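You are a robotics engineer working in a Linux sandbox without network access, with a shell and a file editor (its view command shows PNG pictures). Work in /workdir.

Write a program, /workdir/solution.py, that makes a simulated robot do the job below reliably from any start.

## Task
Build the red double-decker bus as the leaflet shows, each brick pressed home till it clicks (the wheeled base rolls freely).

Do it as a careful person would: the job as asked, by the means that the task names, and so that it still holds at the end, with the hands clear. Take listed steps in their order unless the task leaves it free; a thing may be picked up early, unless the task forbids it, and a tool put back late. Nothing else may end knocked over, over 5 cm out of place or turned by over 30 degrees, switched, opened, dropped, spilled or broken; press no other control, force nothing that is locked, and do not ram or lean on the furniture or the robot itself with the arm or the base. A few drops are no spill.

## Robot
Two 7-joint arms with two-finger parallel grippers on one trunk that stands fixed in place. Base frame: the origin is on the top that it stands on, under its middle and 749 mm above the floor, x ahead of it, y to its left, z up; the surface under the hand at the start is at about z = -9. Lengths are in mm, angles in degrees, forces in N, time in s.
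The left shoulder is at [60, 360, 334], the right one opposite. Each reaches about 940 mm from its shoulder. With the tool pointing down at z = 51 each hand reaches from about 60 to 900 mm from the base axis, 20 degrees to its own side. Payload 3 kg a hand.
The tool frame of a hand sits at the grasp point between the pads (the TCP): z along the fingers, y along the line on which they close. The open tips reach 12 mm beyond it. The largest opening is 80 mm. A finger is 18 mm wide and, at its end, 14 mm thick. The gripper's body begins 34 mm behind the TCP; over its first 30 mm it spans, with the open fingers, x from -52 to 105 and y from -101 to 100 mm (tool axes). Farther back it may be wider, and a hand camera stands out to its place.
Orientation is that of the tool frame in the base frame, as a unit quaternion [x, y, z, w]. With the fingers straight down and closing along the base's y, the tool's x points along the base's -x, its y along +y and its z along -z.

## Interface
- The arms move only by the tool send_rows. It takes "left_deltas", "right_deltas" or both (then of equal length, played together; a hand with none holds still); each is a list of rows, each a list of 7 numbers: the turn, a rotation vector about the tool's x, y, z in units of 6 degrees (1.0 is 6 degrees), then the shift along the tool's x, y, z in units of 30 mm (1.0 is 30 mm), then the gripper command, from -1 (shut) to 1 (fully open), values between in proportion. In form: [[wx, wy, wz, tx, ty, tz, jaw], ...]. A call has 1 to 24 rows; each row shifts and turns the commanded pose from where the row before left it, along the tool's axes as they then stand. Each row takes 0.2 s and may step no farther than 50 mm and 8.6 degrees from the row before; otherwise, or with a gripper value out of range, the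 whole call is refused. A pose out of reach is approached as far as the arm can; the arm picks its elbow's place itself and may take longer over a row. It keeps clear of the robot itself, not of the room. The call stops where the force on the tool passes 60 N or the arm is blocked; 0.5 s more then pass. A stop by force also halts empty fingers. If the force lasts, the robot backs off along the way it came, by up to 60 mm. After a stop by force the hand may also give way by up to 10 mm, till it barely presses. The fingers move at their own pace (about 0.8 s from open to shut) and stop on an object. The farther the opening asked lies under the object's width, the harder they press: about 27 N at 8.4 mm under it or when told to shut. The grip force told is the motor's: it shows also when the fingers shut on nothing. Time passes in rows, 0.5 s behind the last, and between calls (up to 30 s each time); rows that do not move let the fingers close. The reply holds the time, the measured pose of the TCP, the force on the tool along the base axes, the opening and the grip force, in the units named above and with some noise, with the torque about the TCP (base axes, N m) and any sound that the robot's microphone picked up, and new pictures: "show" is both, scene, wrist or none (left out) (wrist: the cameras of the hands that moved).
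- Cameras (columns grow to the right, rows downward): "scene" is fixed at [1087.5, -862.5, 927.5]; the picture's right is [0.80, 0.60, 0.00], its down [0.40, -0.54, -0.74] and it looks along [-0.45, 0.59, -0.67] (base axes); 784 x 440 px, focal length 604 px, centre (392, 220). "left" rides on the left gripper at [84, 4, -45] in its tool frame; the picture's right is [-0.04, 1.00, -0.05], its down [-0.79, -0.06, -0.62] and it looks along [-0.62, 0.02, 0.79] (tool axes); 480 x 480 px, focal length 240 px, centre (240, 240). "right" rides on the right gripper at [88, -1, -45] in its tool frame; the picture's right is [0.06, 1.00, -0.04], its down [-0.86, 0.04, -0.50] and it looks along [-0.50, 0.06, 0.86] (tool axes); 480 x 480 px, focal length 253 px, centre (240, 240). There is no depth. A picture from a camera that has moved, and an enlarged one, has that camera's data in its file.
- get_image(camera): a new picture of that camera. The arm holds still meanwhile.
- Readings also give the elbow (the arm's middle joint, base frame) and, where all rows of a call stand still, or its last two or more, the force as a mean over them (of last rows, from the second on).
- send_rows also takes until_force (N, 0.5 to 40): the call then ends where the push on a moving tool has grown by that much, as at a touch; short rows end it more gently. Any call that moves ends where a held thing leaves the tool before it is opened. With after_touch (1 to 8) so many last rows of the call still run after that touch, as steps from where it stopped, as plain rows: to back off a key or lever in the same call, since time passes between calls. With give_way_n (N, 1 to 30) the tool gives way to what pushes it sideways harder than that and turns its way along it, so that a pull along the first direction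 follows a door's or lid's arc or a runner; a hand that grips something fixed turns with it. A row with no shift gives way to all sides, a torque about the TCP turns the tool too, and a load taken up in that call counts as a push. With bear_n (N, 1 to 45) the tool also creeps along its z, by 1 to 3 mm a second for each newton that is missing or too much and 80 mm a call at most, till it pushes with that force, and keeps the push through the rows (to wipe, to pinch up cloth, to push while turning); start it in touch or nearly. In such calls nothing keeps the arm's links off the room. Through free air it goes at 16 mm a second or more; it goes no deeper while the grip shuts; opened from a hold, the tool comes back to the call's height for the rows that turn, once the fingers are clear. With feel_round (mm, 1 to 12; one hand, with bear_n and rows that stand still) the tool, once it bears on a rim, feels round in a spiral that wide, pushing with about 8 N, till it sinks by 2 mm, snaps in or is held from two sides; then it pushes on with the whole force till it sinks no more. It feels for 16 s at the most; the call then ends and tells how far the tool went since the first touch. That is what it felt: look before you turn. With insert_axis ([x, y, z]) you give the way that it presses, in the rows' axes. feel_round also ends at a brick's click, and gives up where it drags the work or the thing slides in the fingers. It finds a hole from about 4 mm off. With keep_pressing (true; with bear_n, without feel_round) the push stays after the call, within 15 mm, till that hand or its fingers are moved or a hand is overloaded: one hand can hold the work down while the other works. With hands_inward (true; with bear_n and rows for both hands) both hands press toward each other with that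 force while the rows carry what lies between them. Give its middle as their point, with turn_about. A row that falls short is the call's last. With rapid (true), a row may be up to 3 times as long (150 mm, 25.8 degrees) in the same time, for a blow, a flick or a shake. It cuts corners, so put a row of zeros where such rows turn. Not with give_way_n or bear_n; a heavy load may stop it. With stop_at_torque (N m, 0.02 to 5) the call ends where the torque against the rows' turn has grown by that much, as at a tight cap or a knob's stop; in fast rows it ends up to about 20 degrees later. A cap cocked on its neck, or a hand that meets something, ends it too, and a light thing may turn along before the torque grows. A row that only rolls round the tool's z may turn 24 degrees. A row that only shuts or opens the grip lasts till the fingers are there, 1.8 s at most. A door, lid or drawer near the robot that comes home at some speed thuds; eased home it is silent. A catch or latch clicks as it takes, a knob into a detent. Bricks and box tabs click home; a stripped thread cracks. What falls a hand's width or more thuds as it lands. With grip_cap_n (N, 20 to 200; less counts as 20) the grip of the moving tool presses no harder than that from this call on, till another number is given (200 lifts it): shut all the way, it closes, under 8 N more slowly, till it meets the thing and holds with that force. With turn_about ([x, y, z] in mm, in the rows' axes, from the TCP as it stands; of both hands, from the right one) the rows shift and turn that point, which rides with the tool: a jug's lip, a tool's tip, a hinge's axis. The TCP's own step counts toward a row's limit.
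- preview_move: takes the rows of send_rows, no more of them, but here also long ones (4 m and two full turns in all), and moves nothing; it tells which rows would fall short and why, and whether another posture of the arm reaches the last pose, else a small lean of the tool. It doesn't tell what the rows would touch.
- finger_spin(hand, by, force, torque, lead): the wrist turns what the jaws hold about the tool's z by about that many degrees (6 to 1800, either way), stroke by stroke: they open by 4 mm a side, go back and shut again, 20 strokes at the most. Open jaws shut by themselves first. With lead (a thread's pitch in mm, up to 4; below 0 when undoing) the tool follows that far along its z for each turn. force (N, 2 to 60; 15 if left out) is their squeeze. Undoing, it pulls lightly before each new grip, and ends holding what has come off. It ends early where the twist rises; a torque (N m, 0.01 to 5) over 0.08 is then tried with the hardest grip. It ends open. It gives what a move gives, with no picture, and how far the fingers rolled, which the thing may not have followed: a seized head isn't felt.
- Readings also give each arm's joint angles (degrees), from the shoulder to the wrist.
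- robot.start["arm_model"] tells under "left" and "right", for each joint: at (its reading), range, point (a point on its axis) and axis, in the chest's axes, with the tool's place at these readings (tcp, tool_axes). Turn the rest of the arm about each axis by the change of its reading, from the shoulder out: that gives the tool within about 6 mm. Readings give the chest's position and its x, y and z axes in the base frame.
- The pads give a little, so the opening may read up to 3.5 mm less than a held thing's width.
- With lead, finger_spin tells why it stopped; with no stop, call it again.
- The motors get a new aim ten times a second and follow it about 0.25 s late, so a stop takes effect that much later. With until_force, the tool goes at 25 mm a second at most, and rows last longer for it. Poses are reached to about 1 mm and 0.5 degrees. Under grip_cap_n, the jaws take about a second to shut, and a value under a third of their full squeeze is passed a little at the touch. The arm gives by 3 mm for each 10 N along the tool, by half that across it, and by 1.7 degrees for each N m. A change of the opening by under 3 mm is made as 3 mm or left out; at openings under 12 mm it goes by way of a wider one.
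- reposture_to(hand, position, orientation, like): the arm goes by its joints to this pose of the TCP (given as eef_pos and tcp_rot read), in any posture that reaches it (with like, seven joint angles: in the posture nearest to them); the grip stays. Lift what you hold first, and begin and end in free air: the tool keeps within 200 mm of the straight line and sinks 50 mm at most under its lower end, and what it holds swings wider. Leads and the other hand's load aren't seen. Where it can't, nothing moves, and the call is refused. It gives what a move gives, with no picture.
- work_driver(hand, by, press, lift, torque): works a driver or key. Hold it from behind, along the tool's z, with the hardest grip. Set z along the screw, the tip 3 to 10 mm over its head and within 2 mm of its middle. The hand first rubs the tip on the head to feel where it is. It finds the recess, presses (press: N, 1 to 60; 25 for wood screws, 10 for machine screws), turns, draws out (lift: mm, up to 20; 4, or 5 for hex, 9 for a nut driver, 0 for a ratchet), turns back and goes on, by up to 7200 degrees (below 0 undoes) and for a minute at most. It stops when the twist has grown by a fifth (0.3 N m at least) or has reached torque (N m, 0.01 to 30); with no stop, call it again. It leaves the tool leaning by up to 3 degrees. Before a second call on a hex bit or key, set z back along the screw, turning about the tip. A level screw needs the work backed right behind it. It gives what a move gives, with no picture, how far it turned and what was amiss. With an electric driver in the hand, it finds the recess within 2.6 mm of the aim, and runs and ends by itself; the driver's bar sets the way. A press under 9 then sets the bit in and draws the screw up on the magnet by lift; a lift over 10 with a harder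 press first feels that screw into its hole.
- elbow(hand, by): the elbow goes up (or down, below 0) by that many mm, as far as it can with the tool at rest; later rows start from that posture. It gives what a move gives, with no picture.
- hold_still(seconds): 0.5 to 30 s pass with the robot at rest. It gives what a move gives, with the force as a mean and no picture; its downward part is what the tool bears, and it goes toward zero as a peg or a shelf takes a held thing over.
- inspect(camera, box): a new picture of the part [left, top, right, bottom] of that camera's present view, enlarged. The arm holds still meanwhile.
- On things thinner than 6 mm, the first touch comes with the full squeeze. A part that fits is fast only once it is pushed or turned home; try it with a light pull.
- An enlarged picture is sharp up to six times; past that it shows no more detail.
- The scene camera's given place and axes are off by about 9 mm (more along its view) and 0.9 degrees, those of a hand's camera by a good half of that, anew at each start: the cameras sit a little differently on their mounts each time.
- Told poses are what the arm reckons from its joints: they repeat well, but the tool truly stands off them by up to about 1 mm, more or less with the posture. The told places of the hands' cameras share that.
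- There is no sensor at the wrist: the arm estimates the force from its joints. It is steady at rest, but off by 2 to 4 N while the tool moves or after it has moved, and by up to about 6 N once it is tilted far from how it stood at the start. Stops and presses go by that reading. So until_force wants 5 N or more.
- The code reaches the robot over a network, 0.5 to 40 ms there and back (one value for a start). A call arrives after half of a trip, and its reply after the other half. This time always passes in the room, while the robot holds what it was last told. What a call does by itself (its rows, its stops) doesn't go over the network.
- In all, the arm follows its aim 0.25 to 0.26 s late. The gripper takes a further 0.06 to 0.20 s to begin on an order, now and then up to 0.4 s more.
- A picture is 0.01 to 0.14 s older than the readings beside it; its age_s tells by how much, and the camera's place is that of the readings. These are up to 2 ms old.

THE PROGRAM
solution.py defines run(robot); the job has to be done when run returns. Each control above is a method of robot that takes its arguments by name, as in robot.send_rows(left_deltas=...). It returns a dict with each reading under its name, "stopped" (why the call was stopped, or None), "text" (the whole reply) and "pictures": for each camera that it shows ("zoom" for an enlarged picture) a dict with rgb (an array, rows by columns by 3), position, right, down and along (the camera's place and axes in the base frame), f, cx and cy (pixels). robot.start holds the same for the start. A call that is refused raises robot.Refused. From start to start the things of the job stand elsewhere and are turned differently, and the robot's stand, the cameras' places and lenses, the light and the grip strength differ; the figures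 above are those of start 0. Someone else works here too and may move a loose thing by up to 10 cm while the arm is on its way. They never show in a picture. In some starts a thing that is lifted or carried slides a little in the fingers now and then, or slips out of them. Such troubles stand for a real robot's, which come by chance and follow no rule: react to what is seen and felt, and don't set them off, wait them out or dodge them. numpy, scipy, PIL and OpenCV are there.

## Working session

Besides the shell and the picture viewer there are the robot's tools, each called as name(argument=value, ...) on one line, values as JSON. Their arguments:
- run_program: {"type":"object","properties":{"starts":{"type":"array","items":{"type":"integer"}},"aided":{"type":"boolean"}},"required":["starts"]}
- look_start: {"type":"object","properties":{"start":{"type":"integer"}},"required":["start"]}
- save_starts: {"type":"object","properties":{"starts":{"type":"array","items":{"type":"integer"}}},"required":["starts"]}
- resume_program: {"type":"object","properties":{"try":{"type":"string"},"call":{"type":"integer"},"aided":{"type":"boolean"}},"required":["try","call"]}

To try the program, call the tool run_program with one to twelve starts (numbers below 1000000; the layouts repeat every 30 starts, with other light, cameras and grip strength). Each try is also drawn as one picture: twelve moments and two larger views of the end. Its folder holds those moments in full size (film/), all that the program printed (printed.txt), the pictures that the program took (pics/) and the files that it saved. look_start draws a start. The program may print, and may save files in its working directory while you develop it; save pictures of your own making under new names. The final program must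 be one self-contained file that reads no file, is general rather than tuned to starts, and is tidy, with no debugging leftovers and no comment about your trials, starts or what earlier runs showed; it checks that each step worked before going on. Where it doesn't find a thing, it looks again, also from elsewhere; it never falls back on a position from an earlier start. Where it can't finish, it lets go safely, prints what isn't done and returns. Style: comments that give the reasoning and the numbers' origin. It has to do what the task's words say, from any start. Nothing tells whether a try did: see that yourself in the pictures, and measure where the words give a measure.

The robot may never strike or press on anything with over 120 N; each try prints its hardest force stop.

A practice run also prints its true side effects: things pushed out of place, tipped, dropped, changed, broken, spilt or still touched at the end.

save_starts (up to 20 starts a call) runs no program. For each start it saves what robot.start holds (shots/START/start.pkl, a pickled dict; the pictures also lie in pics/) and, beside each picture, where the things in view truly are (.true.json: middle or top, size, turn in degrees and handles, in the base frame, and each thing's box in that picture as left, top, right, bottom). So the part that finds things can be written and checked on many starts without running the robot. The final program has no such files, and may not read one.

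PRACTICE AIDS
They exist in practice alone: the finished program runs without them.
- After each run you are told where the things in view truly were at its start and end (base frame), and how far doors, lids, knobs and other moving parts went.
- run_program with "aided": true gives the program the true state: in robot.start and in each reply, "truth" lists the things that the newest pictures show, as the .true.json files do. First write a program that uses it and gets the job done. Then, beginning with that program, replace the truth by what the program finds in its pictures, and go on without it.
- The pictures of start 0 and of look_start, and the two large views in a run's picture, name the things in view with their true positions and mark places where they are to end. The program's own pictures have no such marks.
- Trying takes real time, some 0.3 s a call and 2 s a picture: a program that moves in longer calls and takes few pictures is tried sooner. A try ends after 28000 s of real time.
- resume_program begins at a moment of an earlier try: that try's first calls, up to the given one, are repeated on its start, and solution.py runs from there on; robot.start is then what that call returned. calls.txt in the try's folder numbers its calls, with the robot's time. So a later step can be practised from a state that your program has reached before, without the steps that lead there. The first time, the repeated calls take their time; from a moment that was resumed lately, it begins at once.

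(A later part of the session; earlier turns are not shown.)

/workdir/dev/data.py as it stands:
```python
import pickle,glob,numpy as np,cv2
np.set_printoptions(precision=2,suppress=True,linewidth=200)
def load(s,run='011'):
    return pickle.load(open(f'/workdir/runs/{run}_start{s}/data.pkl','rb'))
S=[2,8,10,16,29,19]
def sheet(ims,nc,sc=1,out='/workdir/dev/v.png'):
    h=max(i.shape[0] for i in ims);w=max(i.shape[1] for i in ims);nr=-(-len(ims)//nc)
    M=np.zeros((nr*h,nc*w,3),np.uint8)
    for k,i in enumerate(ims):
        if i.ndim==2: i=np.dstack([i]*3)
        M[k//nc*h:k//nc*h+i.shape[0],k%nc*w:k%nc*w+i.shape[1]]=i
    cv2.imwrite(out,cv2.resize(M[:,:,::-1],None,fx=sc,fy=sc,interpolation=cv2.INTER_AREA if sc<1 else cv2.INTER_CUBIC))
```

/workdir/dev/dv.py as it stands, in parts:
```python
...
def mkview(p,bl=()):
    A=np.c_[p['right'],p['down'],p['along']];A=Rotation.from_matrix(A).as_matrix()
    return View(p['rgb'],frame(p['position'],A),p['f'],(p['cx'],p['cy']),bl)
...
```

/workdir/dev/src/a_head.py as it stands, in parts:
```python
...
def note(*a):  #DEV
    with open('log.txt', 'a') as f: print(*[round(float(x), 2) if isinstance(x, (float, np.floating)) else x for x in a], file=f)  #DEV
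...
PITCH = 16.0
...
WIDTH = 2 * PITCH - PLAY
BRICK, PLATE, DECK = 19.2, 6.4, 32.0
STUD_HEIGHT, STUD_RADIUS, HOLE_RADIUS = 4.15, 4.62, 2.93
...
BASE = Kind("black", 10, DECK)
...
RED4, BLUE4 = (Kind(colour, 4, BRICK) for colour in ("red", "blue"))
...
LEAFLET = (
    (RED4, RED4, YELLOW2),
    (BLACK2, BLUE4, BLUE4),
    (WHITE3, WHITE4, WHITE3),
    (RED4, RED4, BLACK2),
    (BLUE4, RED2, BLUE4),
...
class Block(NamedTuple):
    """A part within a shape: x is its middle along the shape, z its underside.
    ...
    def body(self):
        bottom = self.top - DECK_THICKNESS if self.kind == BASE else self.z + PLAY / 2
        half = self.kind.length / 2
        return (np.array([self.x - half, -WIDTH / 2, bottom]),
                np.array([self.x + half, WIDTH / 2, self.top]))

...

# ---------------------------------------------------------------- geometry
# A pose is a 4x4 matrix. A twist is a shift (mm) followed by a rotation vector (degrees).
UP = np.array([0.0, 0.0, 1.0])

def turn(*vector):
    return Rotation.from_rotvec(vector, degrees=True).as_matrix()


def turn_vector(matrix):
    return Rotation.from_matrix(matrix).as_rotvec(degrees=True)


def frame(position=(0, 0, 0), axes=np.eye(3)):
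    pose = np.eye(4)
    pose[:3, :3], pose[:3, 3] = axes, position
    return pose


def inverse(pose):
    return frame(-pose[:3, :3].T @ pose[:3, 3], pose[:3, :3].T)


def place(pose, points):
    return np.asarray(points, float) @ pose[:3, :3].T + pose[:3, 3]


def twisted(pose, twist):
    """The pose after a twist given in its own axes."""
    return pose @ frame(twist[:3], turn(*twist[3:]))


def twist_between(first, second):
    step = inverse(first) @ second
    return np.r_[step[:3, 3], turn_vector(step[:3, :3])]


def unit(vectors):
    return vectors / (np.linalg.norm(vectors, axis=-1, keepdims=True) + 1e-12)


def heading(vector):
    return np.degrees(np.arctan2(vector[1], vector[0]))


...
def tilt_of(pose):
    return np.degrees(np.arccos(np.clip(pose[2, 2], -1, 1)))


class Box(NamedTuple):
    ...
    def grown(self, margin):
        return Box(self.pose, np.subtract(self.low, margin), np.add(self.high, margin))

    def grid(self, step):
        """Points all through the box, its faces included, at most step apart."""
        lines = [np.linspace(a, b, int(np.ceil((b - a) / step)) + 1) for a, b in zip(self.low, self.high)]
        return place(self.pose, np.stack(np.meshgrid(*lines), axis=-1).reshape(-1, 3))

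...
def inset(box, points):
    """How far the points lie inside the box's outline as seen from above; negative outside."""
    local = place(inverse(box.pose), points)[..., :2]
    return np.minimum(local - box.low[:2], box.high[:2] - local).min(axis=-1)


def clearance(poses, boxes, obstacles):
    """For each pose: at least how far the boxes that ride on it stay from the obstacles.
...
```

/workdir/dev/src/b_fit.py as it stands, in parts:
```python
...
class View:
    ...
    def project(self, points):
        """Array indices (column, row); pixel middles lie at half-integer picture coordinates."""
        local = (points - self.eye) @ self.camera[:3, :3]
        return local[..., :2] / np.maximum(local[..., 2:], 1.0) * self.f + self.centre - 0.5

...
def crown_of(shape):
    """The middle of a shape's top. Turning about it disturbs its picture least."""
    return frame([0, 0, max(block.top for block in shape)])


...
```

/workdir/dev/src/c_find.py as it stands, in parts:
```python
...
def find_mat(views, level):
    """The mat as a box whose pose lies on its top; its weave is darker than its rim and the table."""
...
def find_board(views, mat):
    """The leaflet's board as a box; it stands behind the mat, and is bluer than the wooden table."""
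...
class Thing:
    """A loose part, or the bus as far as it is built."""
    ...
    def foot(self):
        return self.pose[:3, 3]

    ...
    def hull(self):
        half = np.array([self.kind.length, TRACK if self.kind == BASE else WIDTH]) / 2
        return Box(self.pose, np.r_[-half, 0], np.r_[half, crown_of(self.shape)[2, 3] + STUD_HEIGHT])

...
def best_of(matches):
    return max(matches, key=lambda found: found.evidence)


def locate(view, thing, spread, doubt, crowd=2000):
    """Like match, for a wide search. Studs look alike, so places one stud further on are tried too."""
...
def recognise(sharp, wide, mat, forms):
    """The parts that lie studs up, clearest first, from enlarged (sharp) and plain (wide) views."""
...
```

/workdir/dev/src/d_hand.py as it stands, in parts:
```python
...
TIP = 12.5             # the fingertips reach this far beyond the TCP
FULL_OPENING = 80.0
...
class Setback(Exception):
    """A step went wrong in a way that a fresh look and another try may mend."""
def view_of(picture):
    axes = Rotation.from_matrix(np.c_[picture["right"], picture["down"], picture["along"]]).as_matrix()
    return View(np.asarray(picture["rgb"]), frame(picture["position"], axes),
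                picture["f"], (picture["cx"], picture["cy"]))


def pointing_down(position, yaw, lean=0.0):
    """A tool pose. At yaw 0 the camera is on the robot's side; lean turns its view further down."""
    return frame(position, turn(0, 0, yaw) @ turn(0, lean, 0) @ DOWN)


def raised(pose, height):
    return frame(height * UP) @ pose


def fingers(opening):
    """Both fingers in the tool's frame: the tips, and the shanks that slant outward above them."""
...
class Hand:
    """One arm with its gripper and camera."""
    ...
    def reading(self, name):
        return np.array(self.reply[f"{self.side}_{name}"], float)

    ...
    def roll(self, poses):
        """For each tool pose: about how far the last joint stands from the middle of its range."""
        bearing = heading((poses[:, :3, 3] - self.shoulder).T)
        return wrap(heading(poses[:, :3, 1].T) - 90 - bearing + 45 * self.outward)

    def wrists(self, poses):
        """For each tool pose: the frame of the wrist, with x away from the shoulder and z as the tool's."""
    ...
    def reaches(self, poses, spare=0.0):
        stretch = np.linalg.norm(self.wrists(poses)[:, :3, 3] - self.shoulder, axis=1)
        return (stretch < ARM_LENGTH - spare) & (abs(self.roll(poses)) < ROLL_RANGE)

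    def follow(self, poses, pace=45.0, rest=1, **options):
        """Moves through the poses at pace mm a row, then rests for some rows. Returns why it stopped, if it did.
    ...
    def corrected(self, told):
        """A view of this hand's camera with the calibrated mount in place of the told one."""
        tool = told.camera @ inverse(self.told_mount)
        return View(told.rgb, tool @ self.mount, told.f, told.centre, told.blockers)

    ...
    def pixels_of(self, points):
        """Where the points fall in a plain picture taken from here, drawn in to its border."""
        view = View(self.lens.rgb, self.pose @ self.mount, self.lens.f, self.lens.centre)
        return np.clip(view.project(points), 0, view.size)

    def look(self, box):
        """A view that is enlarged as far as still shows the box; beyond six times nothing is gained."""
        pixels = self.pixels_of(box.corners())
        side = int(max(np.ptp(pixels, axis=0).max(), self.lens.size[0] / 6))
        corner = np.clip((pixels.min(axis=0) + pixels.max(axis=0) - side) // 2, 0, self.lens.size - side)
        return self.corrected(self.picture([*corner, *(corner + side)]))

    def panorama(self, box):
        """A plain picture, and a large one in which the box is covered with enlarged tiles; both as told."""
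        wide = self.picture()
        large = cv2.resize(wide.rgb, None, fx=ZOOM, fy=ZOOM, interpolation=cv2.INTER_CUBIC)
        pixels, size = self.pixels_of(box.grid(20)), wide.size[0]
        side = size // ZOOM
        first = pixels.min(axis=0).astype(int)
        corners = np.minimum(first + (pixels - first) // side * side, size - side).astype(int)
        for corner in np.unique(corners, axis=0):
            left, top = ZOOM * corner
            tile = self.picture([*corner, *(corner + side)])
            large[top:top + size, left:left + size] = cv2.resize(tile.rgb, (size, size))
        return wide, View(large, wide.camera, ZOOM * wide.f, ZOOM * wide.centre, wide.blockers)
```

```bash
cd /workdir; cut -c1-330 runs/012_start0/log.txt | sed -n 1,18p; grep -h -i click runs/00*/log.txt runs/00*/printed.txt 2>/dev/null| cut -c1-250 | head -5
```

```text
over 3.8 [609.6 130.2  25.3] err [-0.4  0.2  0.3] [ 0.11 -0.11  0.11] F [-0.7, -1.4, 1.3] [0.09, -0.07, -0.02] 32.2 0.1 
pr 18.6 [610.1 129.7  13.1] err [ 2.1 -0.3 10.1] [ 0.11 -0.34  0.11] F [-1.5, 1.8, 22.3] [0.21, 0.34, -0.02] 32.2 0.0 
over 25.3 [599.9  40.1  25.5] err [-0.1  0.1  0.5] [-0.06  0.32  0.11] F [-0.5, -0.3, 0.9] [0.08, -0.12, 0.06] 32.2 0.0 
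pr 40.1 [601.1  40.2  13.1] err [ 3.1  0.2 10.1] [0.07 0.09 0.2 ] F [-0.6, 2.7, 20.5] [0.13, 0.03, 0.1] 31.9 0.1 
STOP stopped in row 11 (left hand): the force on the tool changed by as much as was asked; the commanded pose now lies on the row's line, as far along as the tool got
touch 46.5 [599.7  40.2  13. ] err [0. 0. 0.] [0. 0. 0.] F [-0.9, -0.1, 0.5] [0.16, -0.1, 0.18] 32.2 0.1 {'stopped': "stopped in row 11 (left hand): the force on the tool changed by as much as was asked; the commanded pose now lies on the row's line, as far along as the tool got", 'stopped in row 11 (left hand)': "the force on t
hold 48.0 [599.7  40.2  13.1] err [0.  0.  0.1] [0. 0. 0.] F [-0.8, 0.0, 0.3] [0.16, -0.1, 0.18] 32.2 0.0 
up2 48.7 [599.6  40.2  15.2] err [-0.1  0.   0.2] [0. 0. 0.] F [0.1, 0.0, 0.0] [0.17, -0.06, 0.02] 32.2 0.1 
up 49.5 [599.1  39.8  24.9] err [-0.6 -0.4 -0.1] [-0.09  0.07  0.  ] F [-0.2, -1.3, -0.1] [0.23, 0.09, 0.03] 32.2 0.0 
STOP stopped in row 5 (left hand): the force on the tool changed by as much as was asked; the commanded pose now lies on the row's line, as far along as the tool got
touch 50.9 [600.6  40.   12.9] err [0. 0. 0.] [0. 0. 0.] F [-1.4, -0.1, 2.3] [0.06, -0.11, 0.06] 32.2 0.2 {'stopped': "stopped in row 5 (left hand): the force on the tool changed by as much as was asked; the commanded pose now lies on the row's line, as far along as the tool got", 'stopped in row 5 (left hand)': "the force on th
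hold 52.5 [599.6  39.5  13. ] err [-1.  -0.5  0.1] [0. 0. 0.] F [-0.6, -0.2, 1.3] [0.02, 0.06, 0.05] 32.2 0.1 
up2 53.2 [599.7  39.8  15.5] err [-0.9 -0.2  0.6] [0. 0. 0.] F [-0.9, -1.2, 1.3] [0.09, -0.1, 0.01] 32.2 0.2 
up 53.9 [599.3  39.7  24.2] err [-1.3 -0.3 -0.7] [-0.09  0.07  0.  ] F [-0.8, -1.1, -0.2] [0.32, -0.04, -0.13] 32.2 0.0 
over 62.5 [ 440.2 -250.6   24.9] err [ 0.2 -0.6 -0.1] [ 0.11 -0.11  0.  ] F [-0.4, -0.3, 0.7] [0.04, -0.01, 0.16] 32.2 0.1 
pr 77.4 [ 440.4 -250.7   12. ] err [ 2.4 -0.7  9. ] [ 0.   -0.23  0.  ] F [-1.2, -4.0, 26.8] [-0.02, 0.14, 0.2] 32.2 0.0 
over 84.6 [469.4 -70.7  24.7] err [-0.6 -0.7 -0.3] [-0.08 -0.08  0.  ] F [-0.8, -0.7, 0.5] [0.11, -0.2, 0.07] 32.2 0.0 
pr 99.5 [470.5 -69.8  12.1] err [2.5 0.2 9.1] [-0.   -0.16  0.  ] F [-2.9, -4.1, 24.7] [-0.24, 0.01, 0.2] 32.5 1.5 
z 40.3 [483.9  -8.9  51.4] err [ 2.51 -0.73  9.9 ] [ 0.1  -0.13  0.3 ] F [0.0, 1.9, 22.1] [0.19, 0.38, 0.08] 31.0 27.2 {'heard': 'click'}
```

```bash
cd /workdir/dev; python - <<'E'
p='/workdir/dev/src/a_head.py';s=open(p).read()
s=s.replace('''

# ---------------------------------------------------------------- geometry''','''

def stacked(layers):
    """The base and the layers on it as one shape, in the order of building."""
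    blocks = [Block(BASE)]
    for layer in layers:
        level, rear = blocks[-1].top, -BASE.studs * PITCH / 2
        for kind in layer:
            blocks.append(Block(kind, rear + kind.studs * PITCH / 2, level))
            rear += kind.studs * PITCH
    return tuple(blocks)


BUS = stacked(LEAFLET)

# ---------------------------------------------------------------- geometry''')
open(p,'w').write(s)
E
cat > src/e_table.py <<'E'

# ---------------------------------------------------------------- planning
LOOSE_HEIGHT = BRICK + STUD_HEIGHT
SOLE_GAP = 1.2         # between the fingertips and the ground when they grip a plate
FINGER_PLAY = 4.5      # between each open finger and the part


class Grip(NamedTuple):
    pose: np.ndarray   # of the tool
    yaw: float         # 0 or 180: across the thing's width; 90 or 270: by its ends
    span: float        # the thing's size between the fingers
    opening: float
    cost: float


def levelled(pose, level):
    return frame([*pose[:2, 3], level], turn(0, 0, heading(pose[:, 0])))


class Table:
    """What is known to be where, and the room that this leaves the hands."""

    def __init__(self, hands, mat):
        self.hands, self.mat = hands, mat
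        self.board = self.bus = None
        self.parts = []

    @property
    def level(self):
        return self.mat.pose[2, 3]

    def ground(self, points):
        return self.level - MAT_THICKNESS * (inset(self.mat, points) < -1)

    def boxes(self, *left_out):
        return [box for thing in [self.bus, *self.parts] if thing and thing not in left_out for box in thing.boxes()]

    def room_at_board(self, hand, poses):
        if self.board is None:
            return np.full(len(poses), np.inf)
        wrist = Box(frame(), np.array([-60, -90, -60]), np.array([60, 90, 45]))
        return np.minimum(clearance(poses, hand.body() + fingers(hand.opening), [self.board]),
                          clearance(hand.wrists(poses), [wrist], [self.board]) + 15)

    def admits(self, hand, poses, opening, obstacles, spare=0.0):
        """For each tool pose: can the hand be there, with spare mm more than the least margins?"""
        free = hand.reaches(poses, spare)
        poses = poses[free]
        lowest = np.vstack([box.corners() for box in hand.body()]) @ poses[:, 2, :3].T + poses[:, 2, 3]
        free[free] = ((clearance(poses, fingers(opening), obstacles) > 1 + spare / 2)
                      & (clearance(poses, hand.body(), obstacles) > 4 + spare * (opening > 0))
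                      & (self.room_at_board(hand, poses) > 8 + spare) & (lowest.min(axis=0) > self.level + 4))
        return free

    def grips(self, thing, plain):
        """Ways to take the thing, best first. Plain ones are upright and across its width, as building needs."""
        kind, top = thing.kind, crown_of(thing.shape)[2, 3]
        # The fingers reach down as far as leaves the gripper's body above the bus, and on a
        # loose part stay above its underside, so that they never bear on the layer below.
        tips = {DECK: max(DECK - 10, top - 35), BRICK: 6.5, PLATE: SOLE_GAP}[kind.height]
        tilt = unit(np.cross(UP, thing.pose[:3, 2])) * tilt_of(thing.pose)
        askew = tilt_of(thing.pose) > 4
        if plain and askew:
            return []
        found = []
        for yaw, offset, lean, share, play in product(
                (0, 180) if plain and kind.studs > 2 else (0, 90, 180, 270),
                (0, -6, 6) if plain else (0, -6, 6, -12, 12, -20, 20, -30, 30),
                (0,) if plain else (0, -15, 15, -35),
                (0, 0.25, 0.5, 0.75, 1) if askew else (0,), (FINGER_PLAY, 2.5)):
            span, extent = (kind.length, WIDTH) if yaw % 180 else (WIDTH, kind.length)
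            if span + 2 * play > FULL_OPENING or abs(offset) > extent / 2 - 3:
                continue
            pose = thing.pose @ frame(axes=turn(0, 0, yaw)) @ pointing_down([offset, 0, tips], 0, lean)
            pose = frame(pose[:3, 3], turn(*(share - 1) * tilt) @ pose[:3, :3]) @ frame(-TIP * UP)
            soles = place(pose, [[x, side * (span / 2 + y), TIP] for x in (-9, 0, 9)
                                 for side in (-1, 1) for y in (0, play, 7 + play, 14 + play)])
            pose = raised(pose, max(0, (self.ground(soles) + SOLE_GAP - soles[:, 2]).max()))
            pads = place(inverse(thing.pose) @ pose, [[[x, side * span / 2, TIP] for x in (-3, 3)] for side in (-1, 1)])
            purchase = min(5, top - pads[..., 2].min(axis=1).max())
            skew = np.degrees(np.arcsin(abs(thing.pose[:3, 2] @ pose[:3, 1])))
            if purchase > 2:
                cost = abs(offset) / 8 + abs(lean) / 8 + skew / 4 - purchase - play / 2
                found.append(Grip(pose, yaw, span, span + 2 * play, cost))
        return sorted(found, key=lambda grip: grip.cost)

    def takes(self, thing, plain, hands, obstacles=None, spare=0.0):
        """The (hand, grip) pairs for which there is room, best first."""
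        grips = self.grips(thing, plain)
        obstacles = [box for box in (self.boxes(thing) if obstacles is None else obstacles)
                     if inset(box, thing.foot) > -170]
        found = []
        for hand, opening in product(hands, {grip.opening for grip in grips}):
            alike = [grip for grip in grips if grip.opening == opening]
            poses = np.array([grip.pose for grip in alike])
            effort = abs(hand.roll(poses)) / 200 + np.linalg.norm(thing.foot - hand.shoulder) / 100
            found += [(grip.cost + extra, hand, grip) for grip, extra, free
                      in zip(alike, effort, self.admits(hand, poses, opening, obstacles, spare)) if free]
        return [entry[1:] for entry in sorted(found, key=lambda entry: entry[0])]

    def spots(self, step, yaws):
        """Level poses all over the mat."""
        top = Box(self.mat.pose, self.mat.low * [1, 1, 0], self.mat.high)
        turns = [turn(0, 0, heading(self.mat.pose[:, 0]) + yaw) for yaw in yaws]
        return np.array([frame(point, axes) for point in top.grid(step) for axes in turns])

    def margin_on_mat(self, shape, poses):
        corners = Thing(shape, frame()).hull().corners()
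        return inset(self.mat, corners @ poses[:, :3, :3].transpose(0, 2, 1) + poses[:, None, :3, 3]).min(axis=1)

    def suit_building(self, poses, spare):
        """For each pose of the bus: is it on the mat, clear of the leaflet and in easy reach of both hands?"""
        hands_room = Box(frame(), np.array([-185, -104, DECK + 45]), np.array([185, 104, 300]))
        fine = (self.margin_on_mat(BUS, poses) > 4 + spare) & (clearance(poses, [hands_room], [self.board]) > spare)
        for hand, end in product(self.hands, (-64, 64)):
            distance = np.linalg.norm((poses @ [end, 0, 0, 1])[:, :2] - hand.shoulder[:2], axis=1)
            fine &= (distance > 300 + spare) & (distance < 745 - spare)
        return fine

    def best_site(self, stuck):
        """Where the bus is to stand so that the fewest things must be moved, and none of the stuck ones."""
        poses = np.concatenate([[self.bus.pose], self.spots(18, range(0, 180, 15))])
        fine = self.suit_building(poses, 22)
        fine[0] = self.suit_building(poses[:1], 14)[0] and tilt_of(self.bus.pose) < 3
        poses = poses[fine]
        distance = np.linalg.norm(poses[:, :3, 3] - self.bus.foot, axis=1)
        cost = 1.2 * (distance > 0) + distance / 1000
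        finished = [box.grown([8, 0, 0]) for box in Thing(BUS, frame()).boxes()]
        for part in self.parts:
            hemmed = np.ones(len(poses), bool)
            for hand, grip in {grip.yaw: (hand, grip) for hand, grip
                               in self.takes(part, part not in stuck, self.hands, self.boxes(part, self.bus))[::-1]}.values():
                taken = [box._replace(pose=grip.pose @ box.pose) for box in hand.body() + fingers(grip.opening)]
                hemmed &= clearance(poses, finished, taken) < 9
            gap = clearance(poses, finished, part.boxes())
            cost += (hemmed & (gap < 110) | (gap < 8)) * (10 if part in stuck else 1)
        if not len(poses):
            raise Setback("there is no place on the mat where the bus can be built")
        return poses[cost.argmin()]

    def spot_for(self, hand, opening, obstacles, least):
        """The nearest pose, least mm away or more, where the held part can be put and later taken for building."""
        part = hand.load.at(frame())
        poses = self.spots(15, range(0, 360, 15))
        distance = np.linalg.norm(poses[:, :2, 3] - hand.pose[:2, 3], axis=1)
        tools = poses @ inverse(hand.load.pose)
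        cost = distance + abs(hand.roll(tools) - hand.roll(hand.pose[None])) / 3
        for spare in (14, 6):
            free = (self.margin_on_mat(part.shape, poses) > spare) & (distance >= least)
            free[free] = clearance(poses[free], part.boxes(), obstacles) > 12 + spare
            free[free] = self.admits(hand, tools[free], opening, self.boxes(), 3)
            plain = [poses[free] @ pointing_down((TIP + SOLE_GAP) * UP, yaw) for yaw in (0, 180)]
            free[free] = np.any([self.admits(hand, each, WIDTH + 2 * FINGER_PLAY, obstacles, spare) for each in plain], axis=0)
            if free.any():
                return poses[free][cost[free].argmin()]
        raise Setback(f"there is no free place for the {part.kind}")

    def route(self, hand, goal):
        """Poses from where the hand is to the goal: straight in plan, and as high as each spot needs."""
        ends = np.array([hand.pose, goal])
        (start, way), axes = (ends[0, :3, 3], ends[1, :3, 3] - ends[0, :3, 3]), ends[0, :3, :3]
        # The wrist turns the way round that keeps the last joint within its range.
        sweep = np.diff(hand.roll(ends) + heading((ends[:, :3, 3] - hand.shoulder).T))[0]
        lean = turn_vector((turn(0, 0, sweep) @ axes).T @ goal[:3, :3])
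        count = int(max(np.linalg.norm(way[:2]) / 30, np.linalg.norm([sweep, *lean]) / 8)) + 2
        poses = np.array([frame(start + share * way, turn(0, 0, share * sweep) @ axes @ turn(*share * lean))
                          for share in np.linspace(0, 1, count)])
        moving = hand.body() + fingers(max(hand.opening, hand.reading("opening")))
        if hand.load:
            moving += hand.load.boxes()
            poses[:, 2, 3] = ends[:, 2, 3].min()   # what is carried low can't fall far
        carpet = Box(frame(), np.array([0, -2000, -500]), np.array([2000, 2000, self.level + LOOSE_HEIGHT]))
        obstacles = [carpet] + [box for box in self.boxes() if box.corners()[:, 2].max() > carpet.high[2] + 2]
        tight = np.ones(count, bool)
        while tight.any():
            tight[tight] = np.minimum(clearance(poses[tight], moving, obstacles),
                                      self.room_at_board(hand, poses[tight]) - 10) < 8
            poses[tight, 2, 3] += 6
        heights = np.pad(poses[:, 2, 3], 1, "edge")
        poses[:, 2, 3] = np.max([heights[:-2], heights[1:-1], heights[2:]], axis=0)
        return [*poses, goal]
E
cat > src/f_job.py <<'E'

# ---------------------------------------------------------------- the job
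TOUCH = 7.0            # N; the force reading wanders by up to 4 N while the arm moves
HARDEST_PRESS = 48.0   # N; a push fit takes up to 42 N, and the arm stops itself at 60 N
STANDOFF = LOOSE_HEIGHT + 12


class Builder:
    def __init__(self, robot):
        self.hands = [Hand(robot, side) for side in ("left", "right")]
        # The task gives the table at about z = -9, which puts the mat's top at about 0.
        mat, _ = find_mat([view_of(picture) for picture in robot.start["pictures"].values()], 0.0)
        self.table = Table(self.hands, mat)
        self.shots = []

    # ------------------------------------------------------------ moving
    def park(self, hand):
        rest = pointing_down([400, 490 * hand.outward, 380], 0)
        if np.linalg.norm(hand.pose[:3, 3] - rest[:3, 3]) > 30:
            hand.follow(self.table.route(hand, rest), rest=0)

    def travel(self, hand, goal):
        """Takes the hand to the goal through free air; the other one makes way first."""
        for other in self.hands:
            if other is not hand:
                self.park(other)
        why = hand.follow(self.table.route(hand, goal))
        miss = twist_between(hand.pose, goal)
        if why or np.linalg.norm(miss[:3]) > 10 or np.linalg.norm(miss[3:]) > 4:
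            note('   miss', miss, goal[:3, 3], hand.reading('joint angles'))  #DEV
            raise Setback(f"the {hand.side} hand didn't get where it was sent ({why or 'out of reach'})")

    def lower(self, hand, *poses):
        """Moves slowly through the poses unless something is touched. Returns by how much it stays too high."""
        if hand.follow(poses, pace=5, rest=0, until_force=TOUCH):
            hand.follow([])
        return hand.pose[2, 3] - poses[-1][2, 3]

    # ------------------------------------------------------------ looking
    def photograph(self, stray):
        """Pictures from high above each half of the mat; stray moves the viewpoints by up to so many mm."""
        self.shots = []
        for side in (1, -1):
            spot = place(self.table.mat.pose, [20, 150 * side, 445] + RANDOM.uniform(-stray, stray, 3) * [0.5, 1, 0])
            poses = np.array([pointing_down(spot - [back, 0, 0], heading(self.table.mat.pose[:, 0]), 20)
                              for back in range(0, 300, 20)])
            hand = min(self.hands, key=lambda each: np.linalg.norm(spot - each.shoulder))
            hand.opening = FULL_OPENING
            self.travel(hand, poses[hand.reaches(poses, 20).argmax()])
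            self.shots.append((hand, *hand.panorama(self.table.mat.grown([45 + stray, 45 + stray, 0]))))

    def interpret(self):
        """Finds the mat, the leaflet, the bus and the loose parts in the last photographs."""
        table = self.table
        wide, sharp = ([shot[0].corrected(shot[column]) for shot in self.shots] for column in (1, 2))
        table.mat, _ = find_mat(wide, table.level)
        m1 = _  #DEV
        table.board, _ = find_board(wide, table.mat)
        note('mat', table.mat.pose[:3, 3], heading(table.mat.pose[:, 0]), table.mat.high, m1, 'board', table.board.pose[:3, 3], heading(table.board.pose[:, 0]), _)  #DEV
        begun = table.bus is not None and len(table.bus.shape) > 1
        if begun:
            self.find_bus(sharp)
        for view in sharp:
            view.blockers += [table.board] + (table.bus.boxes() if begun else [])
        things = recognise(sharp, wide, table.mat, FORMS if begun else (BASE, *FORMS))
        for t in things: note('   ', t.kind, t.foot.round(1), round(heading(t.pose[:, 0])), 'tilt', round(tilt_of(t.pose)), t.info)  #DEV
        table.parts = [thing for thing in things if thing.kind != BASE]
        if not begun:
            table.bus = next((thing for thing in things if thing.kind == BASE), None)

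    def find_bus(self, views):
        """Looks for the bus ever further from where it was last seen."""
        bus = self.table.bus
        for spread in (2, 10, 25, 40, 50, 50, 50, 50):
            found = best_of(locate(view, bus.at(levelled(bus.pose, self.table.level)),
                                   [spread, spread, 0, 0, 0, spread / 3], [99, 99, 1.5, 3, 3, 30], 3000) for view in views)
            if found.good:
                bus.pose = found.pose
                return
        raise Setback("the bus isn't to be seen")

    def examine(self, hand, thing, yaw):
        """Brings the thing's pose up to date from a close view along yaw or against it. Returns the view."""
        crown = (thing.pose @ crown_of(thing.shape))[:3, 3]
        poses = np.array([pointing_down(crown + height * UP, yaw + aside)
                          for height in (80, 130) for aside in (0, 180, -90, 90)])
        order = np.argsort(np.arange(len(poses)) // 2 * 360 + abs(hand.roll(poses) - hand.roll(hand.pose[None])))
        free = self.table.admits(hand, poses[order], FULL_OPENING, self.table.boxes())
        self.travel(hand, poses[order][free.argmax()])
        view = hand.look(thing.hull().grown(14))
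        found = locate(view, thing, [3, 3, 2, 4, 4, 2], [20, 20, 4, 15, 15, 20], 800)
        note('   examine', hand.side, thing.kind, 'mark', found.mark, 'change', twist_between(thing.pose, found.pose), 'z', found.pose[2, 3] - self.table.level, 'tilt', tilt_of(found.pose))  #DEV
        if not found.good:
            raise Setback(f"the {thing.kind} isn't where it was")
        thing.pose = found.pose
        return view

    def calibrate(self, hand):
        """Finds how the camera truly sits on the hand, from four views of one part that have to agree."""
        table, options = self.table, []
        for part in table.parts:
            bearing = heading(part.foot - hand.shoulder)
            poses = np.array([pointing_down(part.foot + height * UP, bearing - hand.outward * yaw, lean)
                              for yaw, height, lean in ((40, 200, 0), (-50, 130, 0), (40, 110, 25), (130, 130, 0))])
            if inset(table.mat, part.foot) > 25 and table.admits(hand, poses, FULL_OPENING, [], 20).all():
                distance = np.linalg.norm((part.foot - hand.shoulder)[:2])
                options.append((abs(distance - 560) + 200 * (part.kind not in (RED4, BLUE4)) + RANDOM.uniform(0, 60), part, poses))
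        if not options:
            raise Setback(f"no part lies where the {hand.side} camera can be checked on it")
        _, part, poses = min(options, key=lambda option: option[0])
        crown, sightings = crown_of(part.shape), []

        def misfit(twists):
            mount, truth = twisted(hand.told_mount, twists[:6]), twisted(part.pose @ crown, twists[6:])
            return np.concatenate([twists[:6] / [5, 5, 5, 0.5, 0.5, 0.5]]   # the told mount's stated error
                                  + [weight @ twist_between(truth, tool @ mount @ seen) for tool, seen, weight in sightings])

        for number, pose in enumerate(poses):
            self.travel(hand, pose)
            spread = 8 if number < 2 else 3
            view = hand.look(part.hull().grown(3 * spread))
            found = locate(view, part, [spread, spread, spread / 2, 2, 2, 2], [30, 30, 15, 5, 5, 10])
            if not found.good:
                raise Setback(f"the {part.kind} isn't where it was")
            # The arm's own errors, 0.3 mm and 0.08 degrees, add to those of the fit.
            weight = np.linalg.inv(np.linalg.cholesky(found.covariance + np.diag([0.3] * 3 + [0.08] * 3) ** 2))
            sightings.append((view.camera @ inverse(hand.mount), inverse(view.camera) @ found.pose @ crown, weight))
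            result = least_squares(misfit, np.zeros(12))
            hand.mount = twisted(hand.told_mount, result.x[:6])
            part.pose = twisted(part.pose @ crown, result.x[6:]) @ inverse(crown)
            note('   cal', hand.side, part.kind, found.mark, result.x[:6], abs(result.fun).max(), part.foot)  #DEV
        if abs(result.fun[6:]).max() > 4.5:
            hand.mount = hand.told_mount
            raise Setback(f"the {hand.side} camera's views of the {part.kind} disagree")
        hand.calibrated = True
        table.mat.pose[2, 3] = part.foot[2]

    def missing(self):
        built = len(self.table.bus.shape) if self.table.bus else 0
        return Counter(block.kind for block in BUS[built:]) - Counter(part.kind for part in self.table.parts)

    def survey(self):
        """Finds everything afresh, looking from other places while something is missing."""
        for stray in (0, 60, 100):
            self.photograph(stray)
            self.interpret()
            for hand in self.hands:
                if not hand.calibrated:
                    self.calibrate(hand)
                    if all(each.calibrated for each in self.hands):
                        self.interpret()
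            self.dump()  #DEV
            if not self.missing():
                return
        raise Setback("not to be seen: " + ", ".join(map(str, self.missing().elements())))

    def dump(self):  #DEV
        self.dumps = getattr(self, 'dumps', 0) + 1  #DEV
        raw = lambda t: ([(tuple(b.kind), b.x, b.z) for b in t.shape], t.pose)  #DEV
        pickle.dump(dict(mat=tuple(self.table.mat), board=tuple(self.table.board), bus=self.table.bus and raw(self.table.bus), parts=[raw(t) for t in self.table.parts], mounts=[h.mount for h in self.hands], views=[[(cv2.imencode('.png', v.rgb)[1], v.camera, v.f, v.centre, [tuple(b) for b in v.blockers]) for v in map(s[0].corrected, s[1:])] for s in self.shots]), open(f'survey{self.dumps}.pkl', 'wb'))  #DEV
E
cat > src/g_run.py <<'E'


def run(robot):
    builder = Builder(robot)
    for attempt in range(3):
        try:
            builder.survey()
            print('ok', attempt, builder.dumps, len(builder.table.parts))
            break
        except Setback as setback:
            print(setback); note('SETBACK', setback)
E
sed -i 's/        self.mount = self.told_mount  # the camera in the tool.s frame, until it is calibrated/        self.mount = self.told_mount  # the camera in the tool'"'"'s frame\n        self.calibrated = False/' src/d_hand.py
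cat > build.sh <<'E'
#!/bin/bash
cd /workdir
if [ "$1" = final ]; then cat dev/src/*.py | grep -v '#DEV$' > solution.py; else cat dev/src/*.py > solution.py; fi
python -c "import ast;ast.parse(open('solution.py').read())"; python -m pyflakes solution.py 2>/dev/null; wc -l solution.py
E
chmod +x build.sh; ./build.sh
cat > fake.py <<'E'
from dv import *
class Fake:
    def __init__(s,n):
        s.start=pickle.load(open(f'/workdir/shots/{n%30}/start.pkl','rb'));s.r=dict(s.start);s.r['stopped']=None;s.rows=0
    def send_rows(s,**k):
        s.r=dict(s.r)
        for h in('left','right'):
            T=frame(s.r[h+'_eef_pos'],Rotation.from_quat(s.r[h+'_tcp_rot']).as_matrix())
            for r in k.get(h+'_deltas',[]):
                r=np.array(r);assert np.linalg.norm(r[:3])*6<=8.6 and np.linalg.norm(r[3:6])*30<=50;s.rows+=1
                T=T@frame(r[3:6]*30,turn(*r[:3]*6))
            s.r[h+'_eef_pos']=T[:3,3];s.r[h+'_tcp_rot']=Rotation.from_matrix(T[:3,:3]).as_quat()
        return s.r
    def get_image(s,camera):
        p=dict(s.start['pictures'][camera]);P=lambda r:frame(r[camera+'_eef_pos'],Rotation.from_quat(r[camera+'_tcp_rot']).as_matrix())
        C=P(s.r)@inverse(P(s.start))@mkview(p).camera
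        p.update(right=C[:3,0],down=C[:3,1],along=C[:3,2],position=C[:3,3]);return {'pictures':{camera:p,'zoom':p}}
    def inspect(s,camera,box): print(box,end=' ');return s.get_image(camera)
if __name__=='__main__':
    r=Fake(29);b=Builder(r);b.photograph(0);print(r.rows,[h.pose[:3,3] for h in b.hands]);b.interpret()
    h=b.hands[1]
    for rr in(760,780,790,800): print(h.reaches(np.array([pointing_down([60+rr,-360,15],0)])),h.wrists(np.array([pointing_down([60+rr,-360,15],0)]))[0,:3,3])
    print(h.roll(np.array([pointing_down([500,-360,15],y) for y in(-119,45,209)])))
    b.table.parts=[Thing((Block(RED4),),frame([550,-200,0]))]
    try: b.calibrate(h)
    except Setback as e: print(e,h.pose)
E
python fake.py; cat log.txt; rm log.txt
```

```text
1200 solution.py
[0, 81, 120, 201] [0, 201, 120, 321] [120, 81, 240, 201] [120, 201, 240, 321] [240, 81, 360, 201] [240, 201, 360, 321] [117, 81, 237, 201] [117, 201, 237, 321] [237, 81, 357, 201] [237, 201, 357, 321] [357, 81, 477, 201] [357, 201, 477, 321] [360, 81, 480, 201] 50 [array([400., 490., 380.]), array([ 611.65, -395.51,  445.  ])]
[ True] [ 732.   -360.02  222.  ]
[ True] [ 752.   -360.02  222.  ]
[False] [ 762.   -360.02  222.  ]
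[False] [ 772.   -360.02  222.  ]
[-164.03   -0.03  163.97]
no part lies where the right camera can be checked on it [[  -0.92   -0.21   -0.33  611.65]
 [  -0.2     0.98   -0.07 -395.51]
 [   0.34   -0.     -0.94  445.  ]
 [   0.      0.      0.      1.  ]]
mat [559.9 168.7   0. ] 13.46 [154.2 316.2   0. ] 0.36 board [331.32 146.47  -9.  ] 30.62 0.43
```

```bash
cd /workdir/dev; python - <<'E'
p='/workdir/dev/src/d_hand.py';s=open(p).read()
s=s.replace('''        first = pixels.min(axis=0).astype(int)
        corners = np.minimum(first + (pixels - first) // side * side, size - side).astype(int)
        for corner in np.unique(corners, axis=0):''','''        first = np.minimum(pixels.min(axis=0), size - (np.ptp(pixels, axis=0) // side + 1) * side)
        for corner in np.unique(first + (pixels - first) // side * side, axis=0):''')
s=s.replace("return np.clip(view.project(points), 0, view.size)","return np.clip(view.project(points), 0, view.size - 1).astype(int)")
open(p,'w').write(s)
E
./build.sh; wc -l src/*; python fake.py | head -1; rm log.txt
```

```text
1199 solution.py
  191 src/a_head.py
  242 src/b_fit.py
  265 src/c_find.py
  149 src/d_hand.py
  181 src/e_table.py
  160 src/f_job.py
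   11 src/g_run.py
 1199 total
[0, 81, 120, 201] [0, 201, 120, 321] [120, 81, 240, 201] [120, 201, 240, 321] [240, 81, 360, 201] [240, 201, 360, 321] [0, 81, 120, 201] [120, 81, 240, 201] [120, 201, 240, 321] [240, 81, 360, 201] [240, 201, 360, 321] [360, 81, 480, 201] [360, 201, 480, 321] 50 [array([400., 490., 380.]), array([ 611.65, -395.51,  445.  ])]
```

run_program(starts=[1,2,29])

```text
start 1: the program ran to its end; ended at 72 s after 36 calls; force stops 0; side effects: none; picture: runs/013_start1/film.png
truly, at the start (base frame, mm): black wheeled base middle [437.0, 139.0, 26.0], turned -83.0 degrees; red two-by-four brick middle [485.0, 319.0, 20.0], turned 59.0 degrees; red two-by-four brick middle [348.0, -224.0, 20.0], turned 11.0 degrees; yellow two-by-two brick middle [339.0, -288.0, 20.0], turned -59.0 degrees; black two-by-two brick middle [594.0, 66.0, 20.0], turned -140.0 degrees; light blue two-by-four brick middle [729.0, 334.0, 17.0], turned 36.0 degrees; light blue two-by-four brick middle [416.0, -326.0, 20.0], turned -39.0 degrees; white two-by-three building plate middle [573.0, -352.0, 13.0], turned 70.0 degrees; white two-by-four building plate middle [662.0, -156.0, 13.0], turned 136.0 degrees; white two-by-three building plate middle [479.0, -331.0, 13.0], turned -4.0 degrees; red two-by-four brick middle [634.0, -332.0, 20.0], turned -144.0 degrees; red two-by-four brick middle [691.0, 102.0, 20.0], turned -23.0 degrees; black two-by-two brick middle [499.0, -108.0, 20.0], turned 38.0 degrees; light blue two-by-four brick middle [522.0, -41.0, 20.0], turned 142.0 degrees; red two-by-two brick middle [640.0, 5.0, 20.0], turned 59.0 degrees; light blue two-by-four brick middle [545.0, -218.0, 20.0], turned 114.0 degrees
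truly, at the end (base frame, mm): black wheeled base middle [437.0, 139.0, 26.0], turned -83.0 degrees; red two-by-four brick middle [485.0, 319.0, 20.0], turned 59.0 degrees; red two-by-four brick middle [348.0, -224.0, 20.0], turned 11.0 degrees; black two-by-two brick middle [594.0, 66.0, 20.0], turned -140.0 degrees; light blue two-by-four brick middle [729.0, 334.0, 17.0], turned 36.0 degrees; light blue two-by-four brick middle [416.0, -326.0, 20.0], turned -39.0 degrees; white two-by-three building plate middle [573.0, -352.0, 13.0], turned 70.0 degrees; white two-by-four building plate middle [662.0, -156.0, 13.0], turned 136.0 degrees; white two-by-three building plate middle [479.0, -331.0, 13.0], turned -4.0 degrees; red two-by-four brick middle [634.0, -332.0, 20.0], turned -144.0 degrees; red two-by-four brick middle [691.0, 102.0, 20.0], turned -23.0 degrees; black two-by-two brick middle [499.0, -108.0, 20.0], turned 38.0 degrees; light blue two-by-four brick middle [522.0, -41.0, 20.0], turned 142.0 degrees; red two-by-two brick middle [640.0, 5.0, 20.0], turned 59.0 degrees; light blue two-by-four brick middle [545.0, -218.0, 20.0], turned 114.0 degrees; red two-by-five building plate middle [623.0, 135.0, 13.0], turned -149.0 degrees
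ok 0 1 17

start 2: the program ran to its end; ended at 70 s after 41 calls; force stops 0; side effects: none; picture: runs/013_start2/film.png
truly, at the start (base frame, mm): black wheeled base middle [577.0, 343.0, 15.0], turned 172.0 degrees; red two-by-four brick middle [430.0, 26.0, 13.0], turned 1.0 degrees; red two-by-four brick middle [421.0, -145.0, 13.0], turned -95.0 degrees; yellow two-by-two brick middle [581.0, -313.0, 13.0], turned 162.0 degrees; black two-by-two brick middle [620.0, -186.0, 13.0], turned -66.0 degrees; light blue two-by-four brick middle [438.0, 320.0, 13.0], turned -118.0 degrees; light blue two-by-four brick middle [478.0, 110.0, 13.0], turned 164.0 degrees; white two-by-three building plate middle [773.0, -302.0, 2.0], turned 53.0 degrees; white two-by-four building plate middle [486.0, -370.0, 5.0], turned -70.0 degrees; white two-by-three building plate middle [707.0, -95.0, 7.0], turned 60.0 degrees; red two-by-four brick middle [463.0, -286.0, 13.0], turned 172.0 degrees; red two-by-four brick middle [605.0, -21.0, 13.0], turned -113.0 degrees; black two-by-two brick middle [575.0, 36.0, 13.0], turned -118.0 degrees; light blue two-by-four brick middle [696.0, -177.0, 13.0], turned -117.0 degrees; red two-by-two brick middle [417.0, 229.0, 13.0], turned 151.0 degrees; light blue two-by-four brick middle [616.0, -109.0, 13.0], turned -130.0 degrees
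truly, at the end (base frame, mm): black wheeled base middle [577.0, 343.0, 15.0], turned 172.0 degrees; red two-by-four brick middle [430.0, 26.0, 13.0], turned 1.0 degrees; red two-by-four brick middle [421.0, -145.0, 13.0], turned -95.0 degrees; yellow two-by-two brick middle [581.0, -313.0, 13.0], turned 162.0 degrees; black two-by-two brick middle [620.0, -186.0, 13.0], turned -66.0 degrees; light blue two-by-four brick middle [438.0, 320.0, 13.0], turned -118.0 degrees; light blue two-by-four brick middle [478.0, 110.0, 13.0], turned 164.0 degrees; white two-by-three building plate middle [773.0, -302.0, 2.0], turned 53.0 degrees; white two-by-four building plate middle [486.0, -370.0, 5.0], turned -70.0 degrees; white two-by-three building plate middle [707.0, -95.0, 7.0], turned 60.0 degrees; red two-by-four brick middle [463.0, -286.0, 13.0], turned 172.0 degrees; red two-by-four brick middle [605.0, -21.0, 13.0], turned -113.0 degrees; black two-by-two brick middle [575.0, 36.0, 13.0], turned -118.0 degrees; light blue two-by-four brick middle [696.0, -177.0, 13.0], turned -117.0 degrees; red two-by-two brick middle [417.0, 229.0, 13.0], turned 151.0 degrees; light blue two-by-four brick middle [616.0, -109.0, 13.0], turned -130.0 degrees
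ok 0 1 18

start 29: the program ran to its end; ended at 69 s after 36 calls; force stops 0; side effects: none; picture: runs/013_start29/film.png
truly, at the start (base frame, mm): black wheeled base middle [401.0, -215.0, 21.0], turned 106.0 degrees; red two-by-four brick middle [486.0, -557.0, 14.0], turned 39.0 degrees; red two-by-four brick middle [466.0, -131.0, 14.0], turned 74.0 degrees; yellow two-by-two brick middle [586.0, -570.0, 14.0], turned -149.0 degrees; black two-by-two brick middle [617.0, -308.0, 14.0], turned -44.0 degrees; light blue two-by-four brick middle [477.0, -33.0, 14.0], turned 16.0 degrees; light blue two-by-four brick middle [525.0, -617.0, 14.0], turned -51.0 degrees; white two-by-three building plate middle [769.0, -583.0, 5.0], turned 129.0 degrees; white two-by-four building plate middle [661.0, -551.0, 8.0], turned 152.0 degrees; white two-by-three building plate middle [694.0, -409.0, 8.0], turned 61.0 degrees; red two-by-four brick middle [601.0, -429.0, 14.0], turned 168.0 degrees; red two-by-four brick middle [478.0, -444.0, 14.0], turned -135.0 degrees; black two-by-two brick middle [627.0, -375.0, 14.0], turned -170.0 degrees; light blue two-by-four brick middle [621.0, 104.0, 14.0], turned -91.0 degrees; red two-by-two brick middle [650.0, -69.0, 14.0], turned 27.0 degrees; light blue two-by-four brick middle [573.0, -239.0, 14.0], turned 42.0 degrees
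truly, at the end (base frame, mm): black wheeled base middle [401.0, -215.0, 21.0], turned 106.0 degrees; red two-by-four brick middle [486.0, -557.0, 14.0], turned 39.0 degrees; red two-by-four brick middle [466.0, -131.0, 14.0], turned 74.0 degrees; yellow two-by-two brick middle [586.0, -570.0, 14.0], turned -149.0 degrees; black two-by-two brick middle [617.0, -308.0, 14.0], turned -44.0 degrees; light blue two-by-four brick middle [477.0, -33.0, 14.0], turned 16.0 degrees; light blue two-by-four brick middle [525.0, -617.0, 14.0], turned -51.0 degrees; white two-by-three building plate middle [769.0, -583.0, 5.0], turned 129.0 degrees; white two-by-four building plate middle [661.0, -551.0, 8.0], turned 152.0 degrees; white two-by-three building plate middle [694.0, -409.0, 8.0], turned 61.0 degrees; red two-by-four brick middle [601.0, -429.0, 14.0], turned 168.0 degrees; red two-by-four brick middle [478.0, -444.0, 14.0], turned -135.0 degrees; black two-by-two brick middle [627.0, -375.0, 14.0], turned -170.0 degrees; light blue two-by-four brick middle [621.0, 104.0, 14.0], turned -91.0 degrees; red two-by-two brick middle [650.0, -69.0, 14.0], turned 27.0 degrees; light blue two-by-four brick middle [573.0, -239.0, 14.0], turned 42.0 degrees
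ok 0 1 17
```

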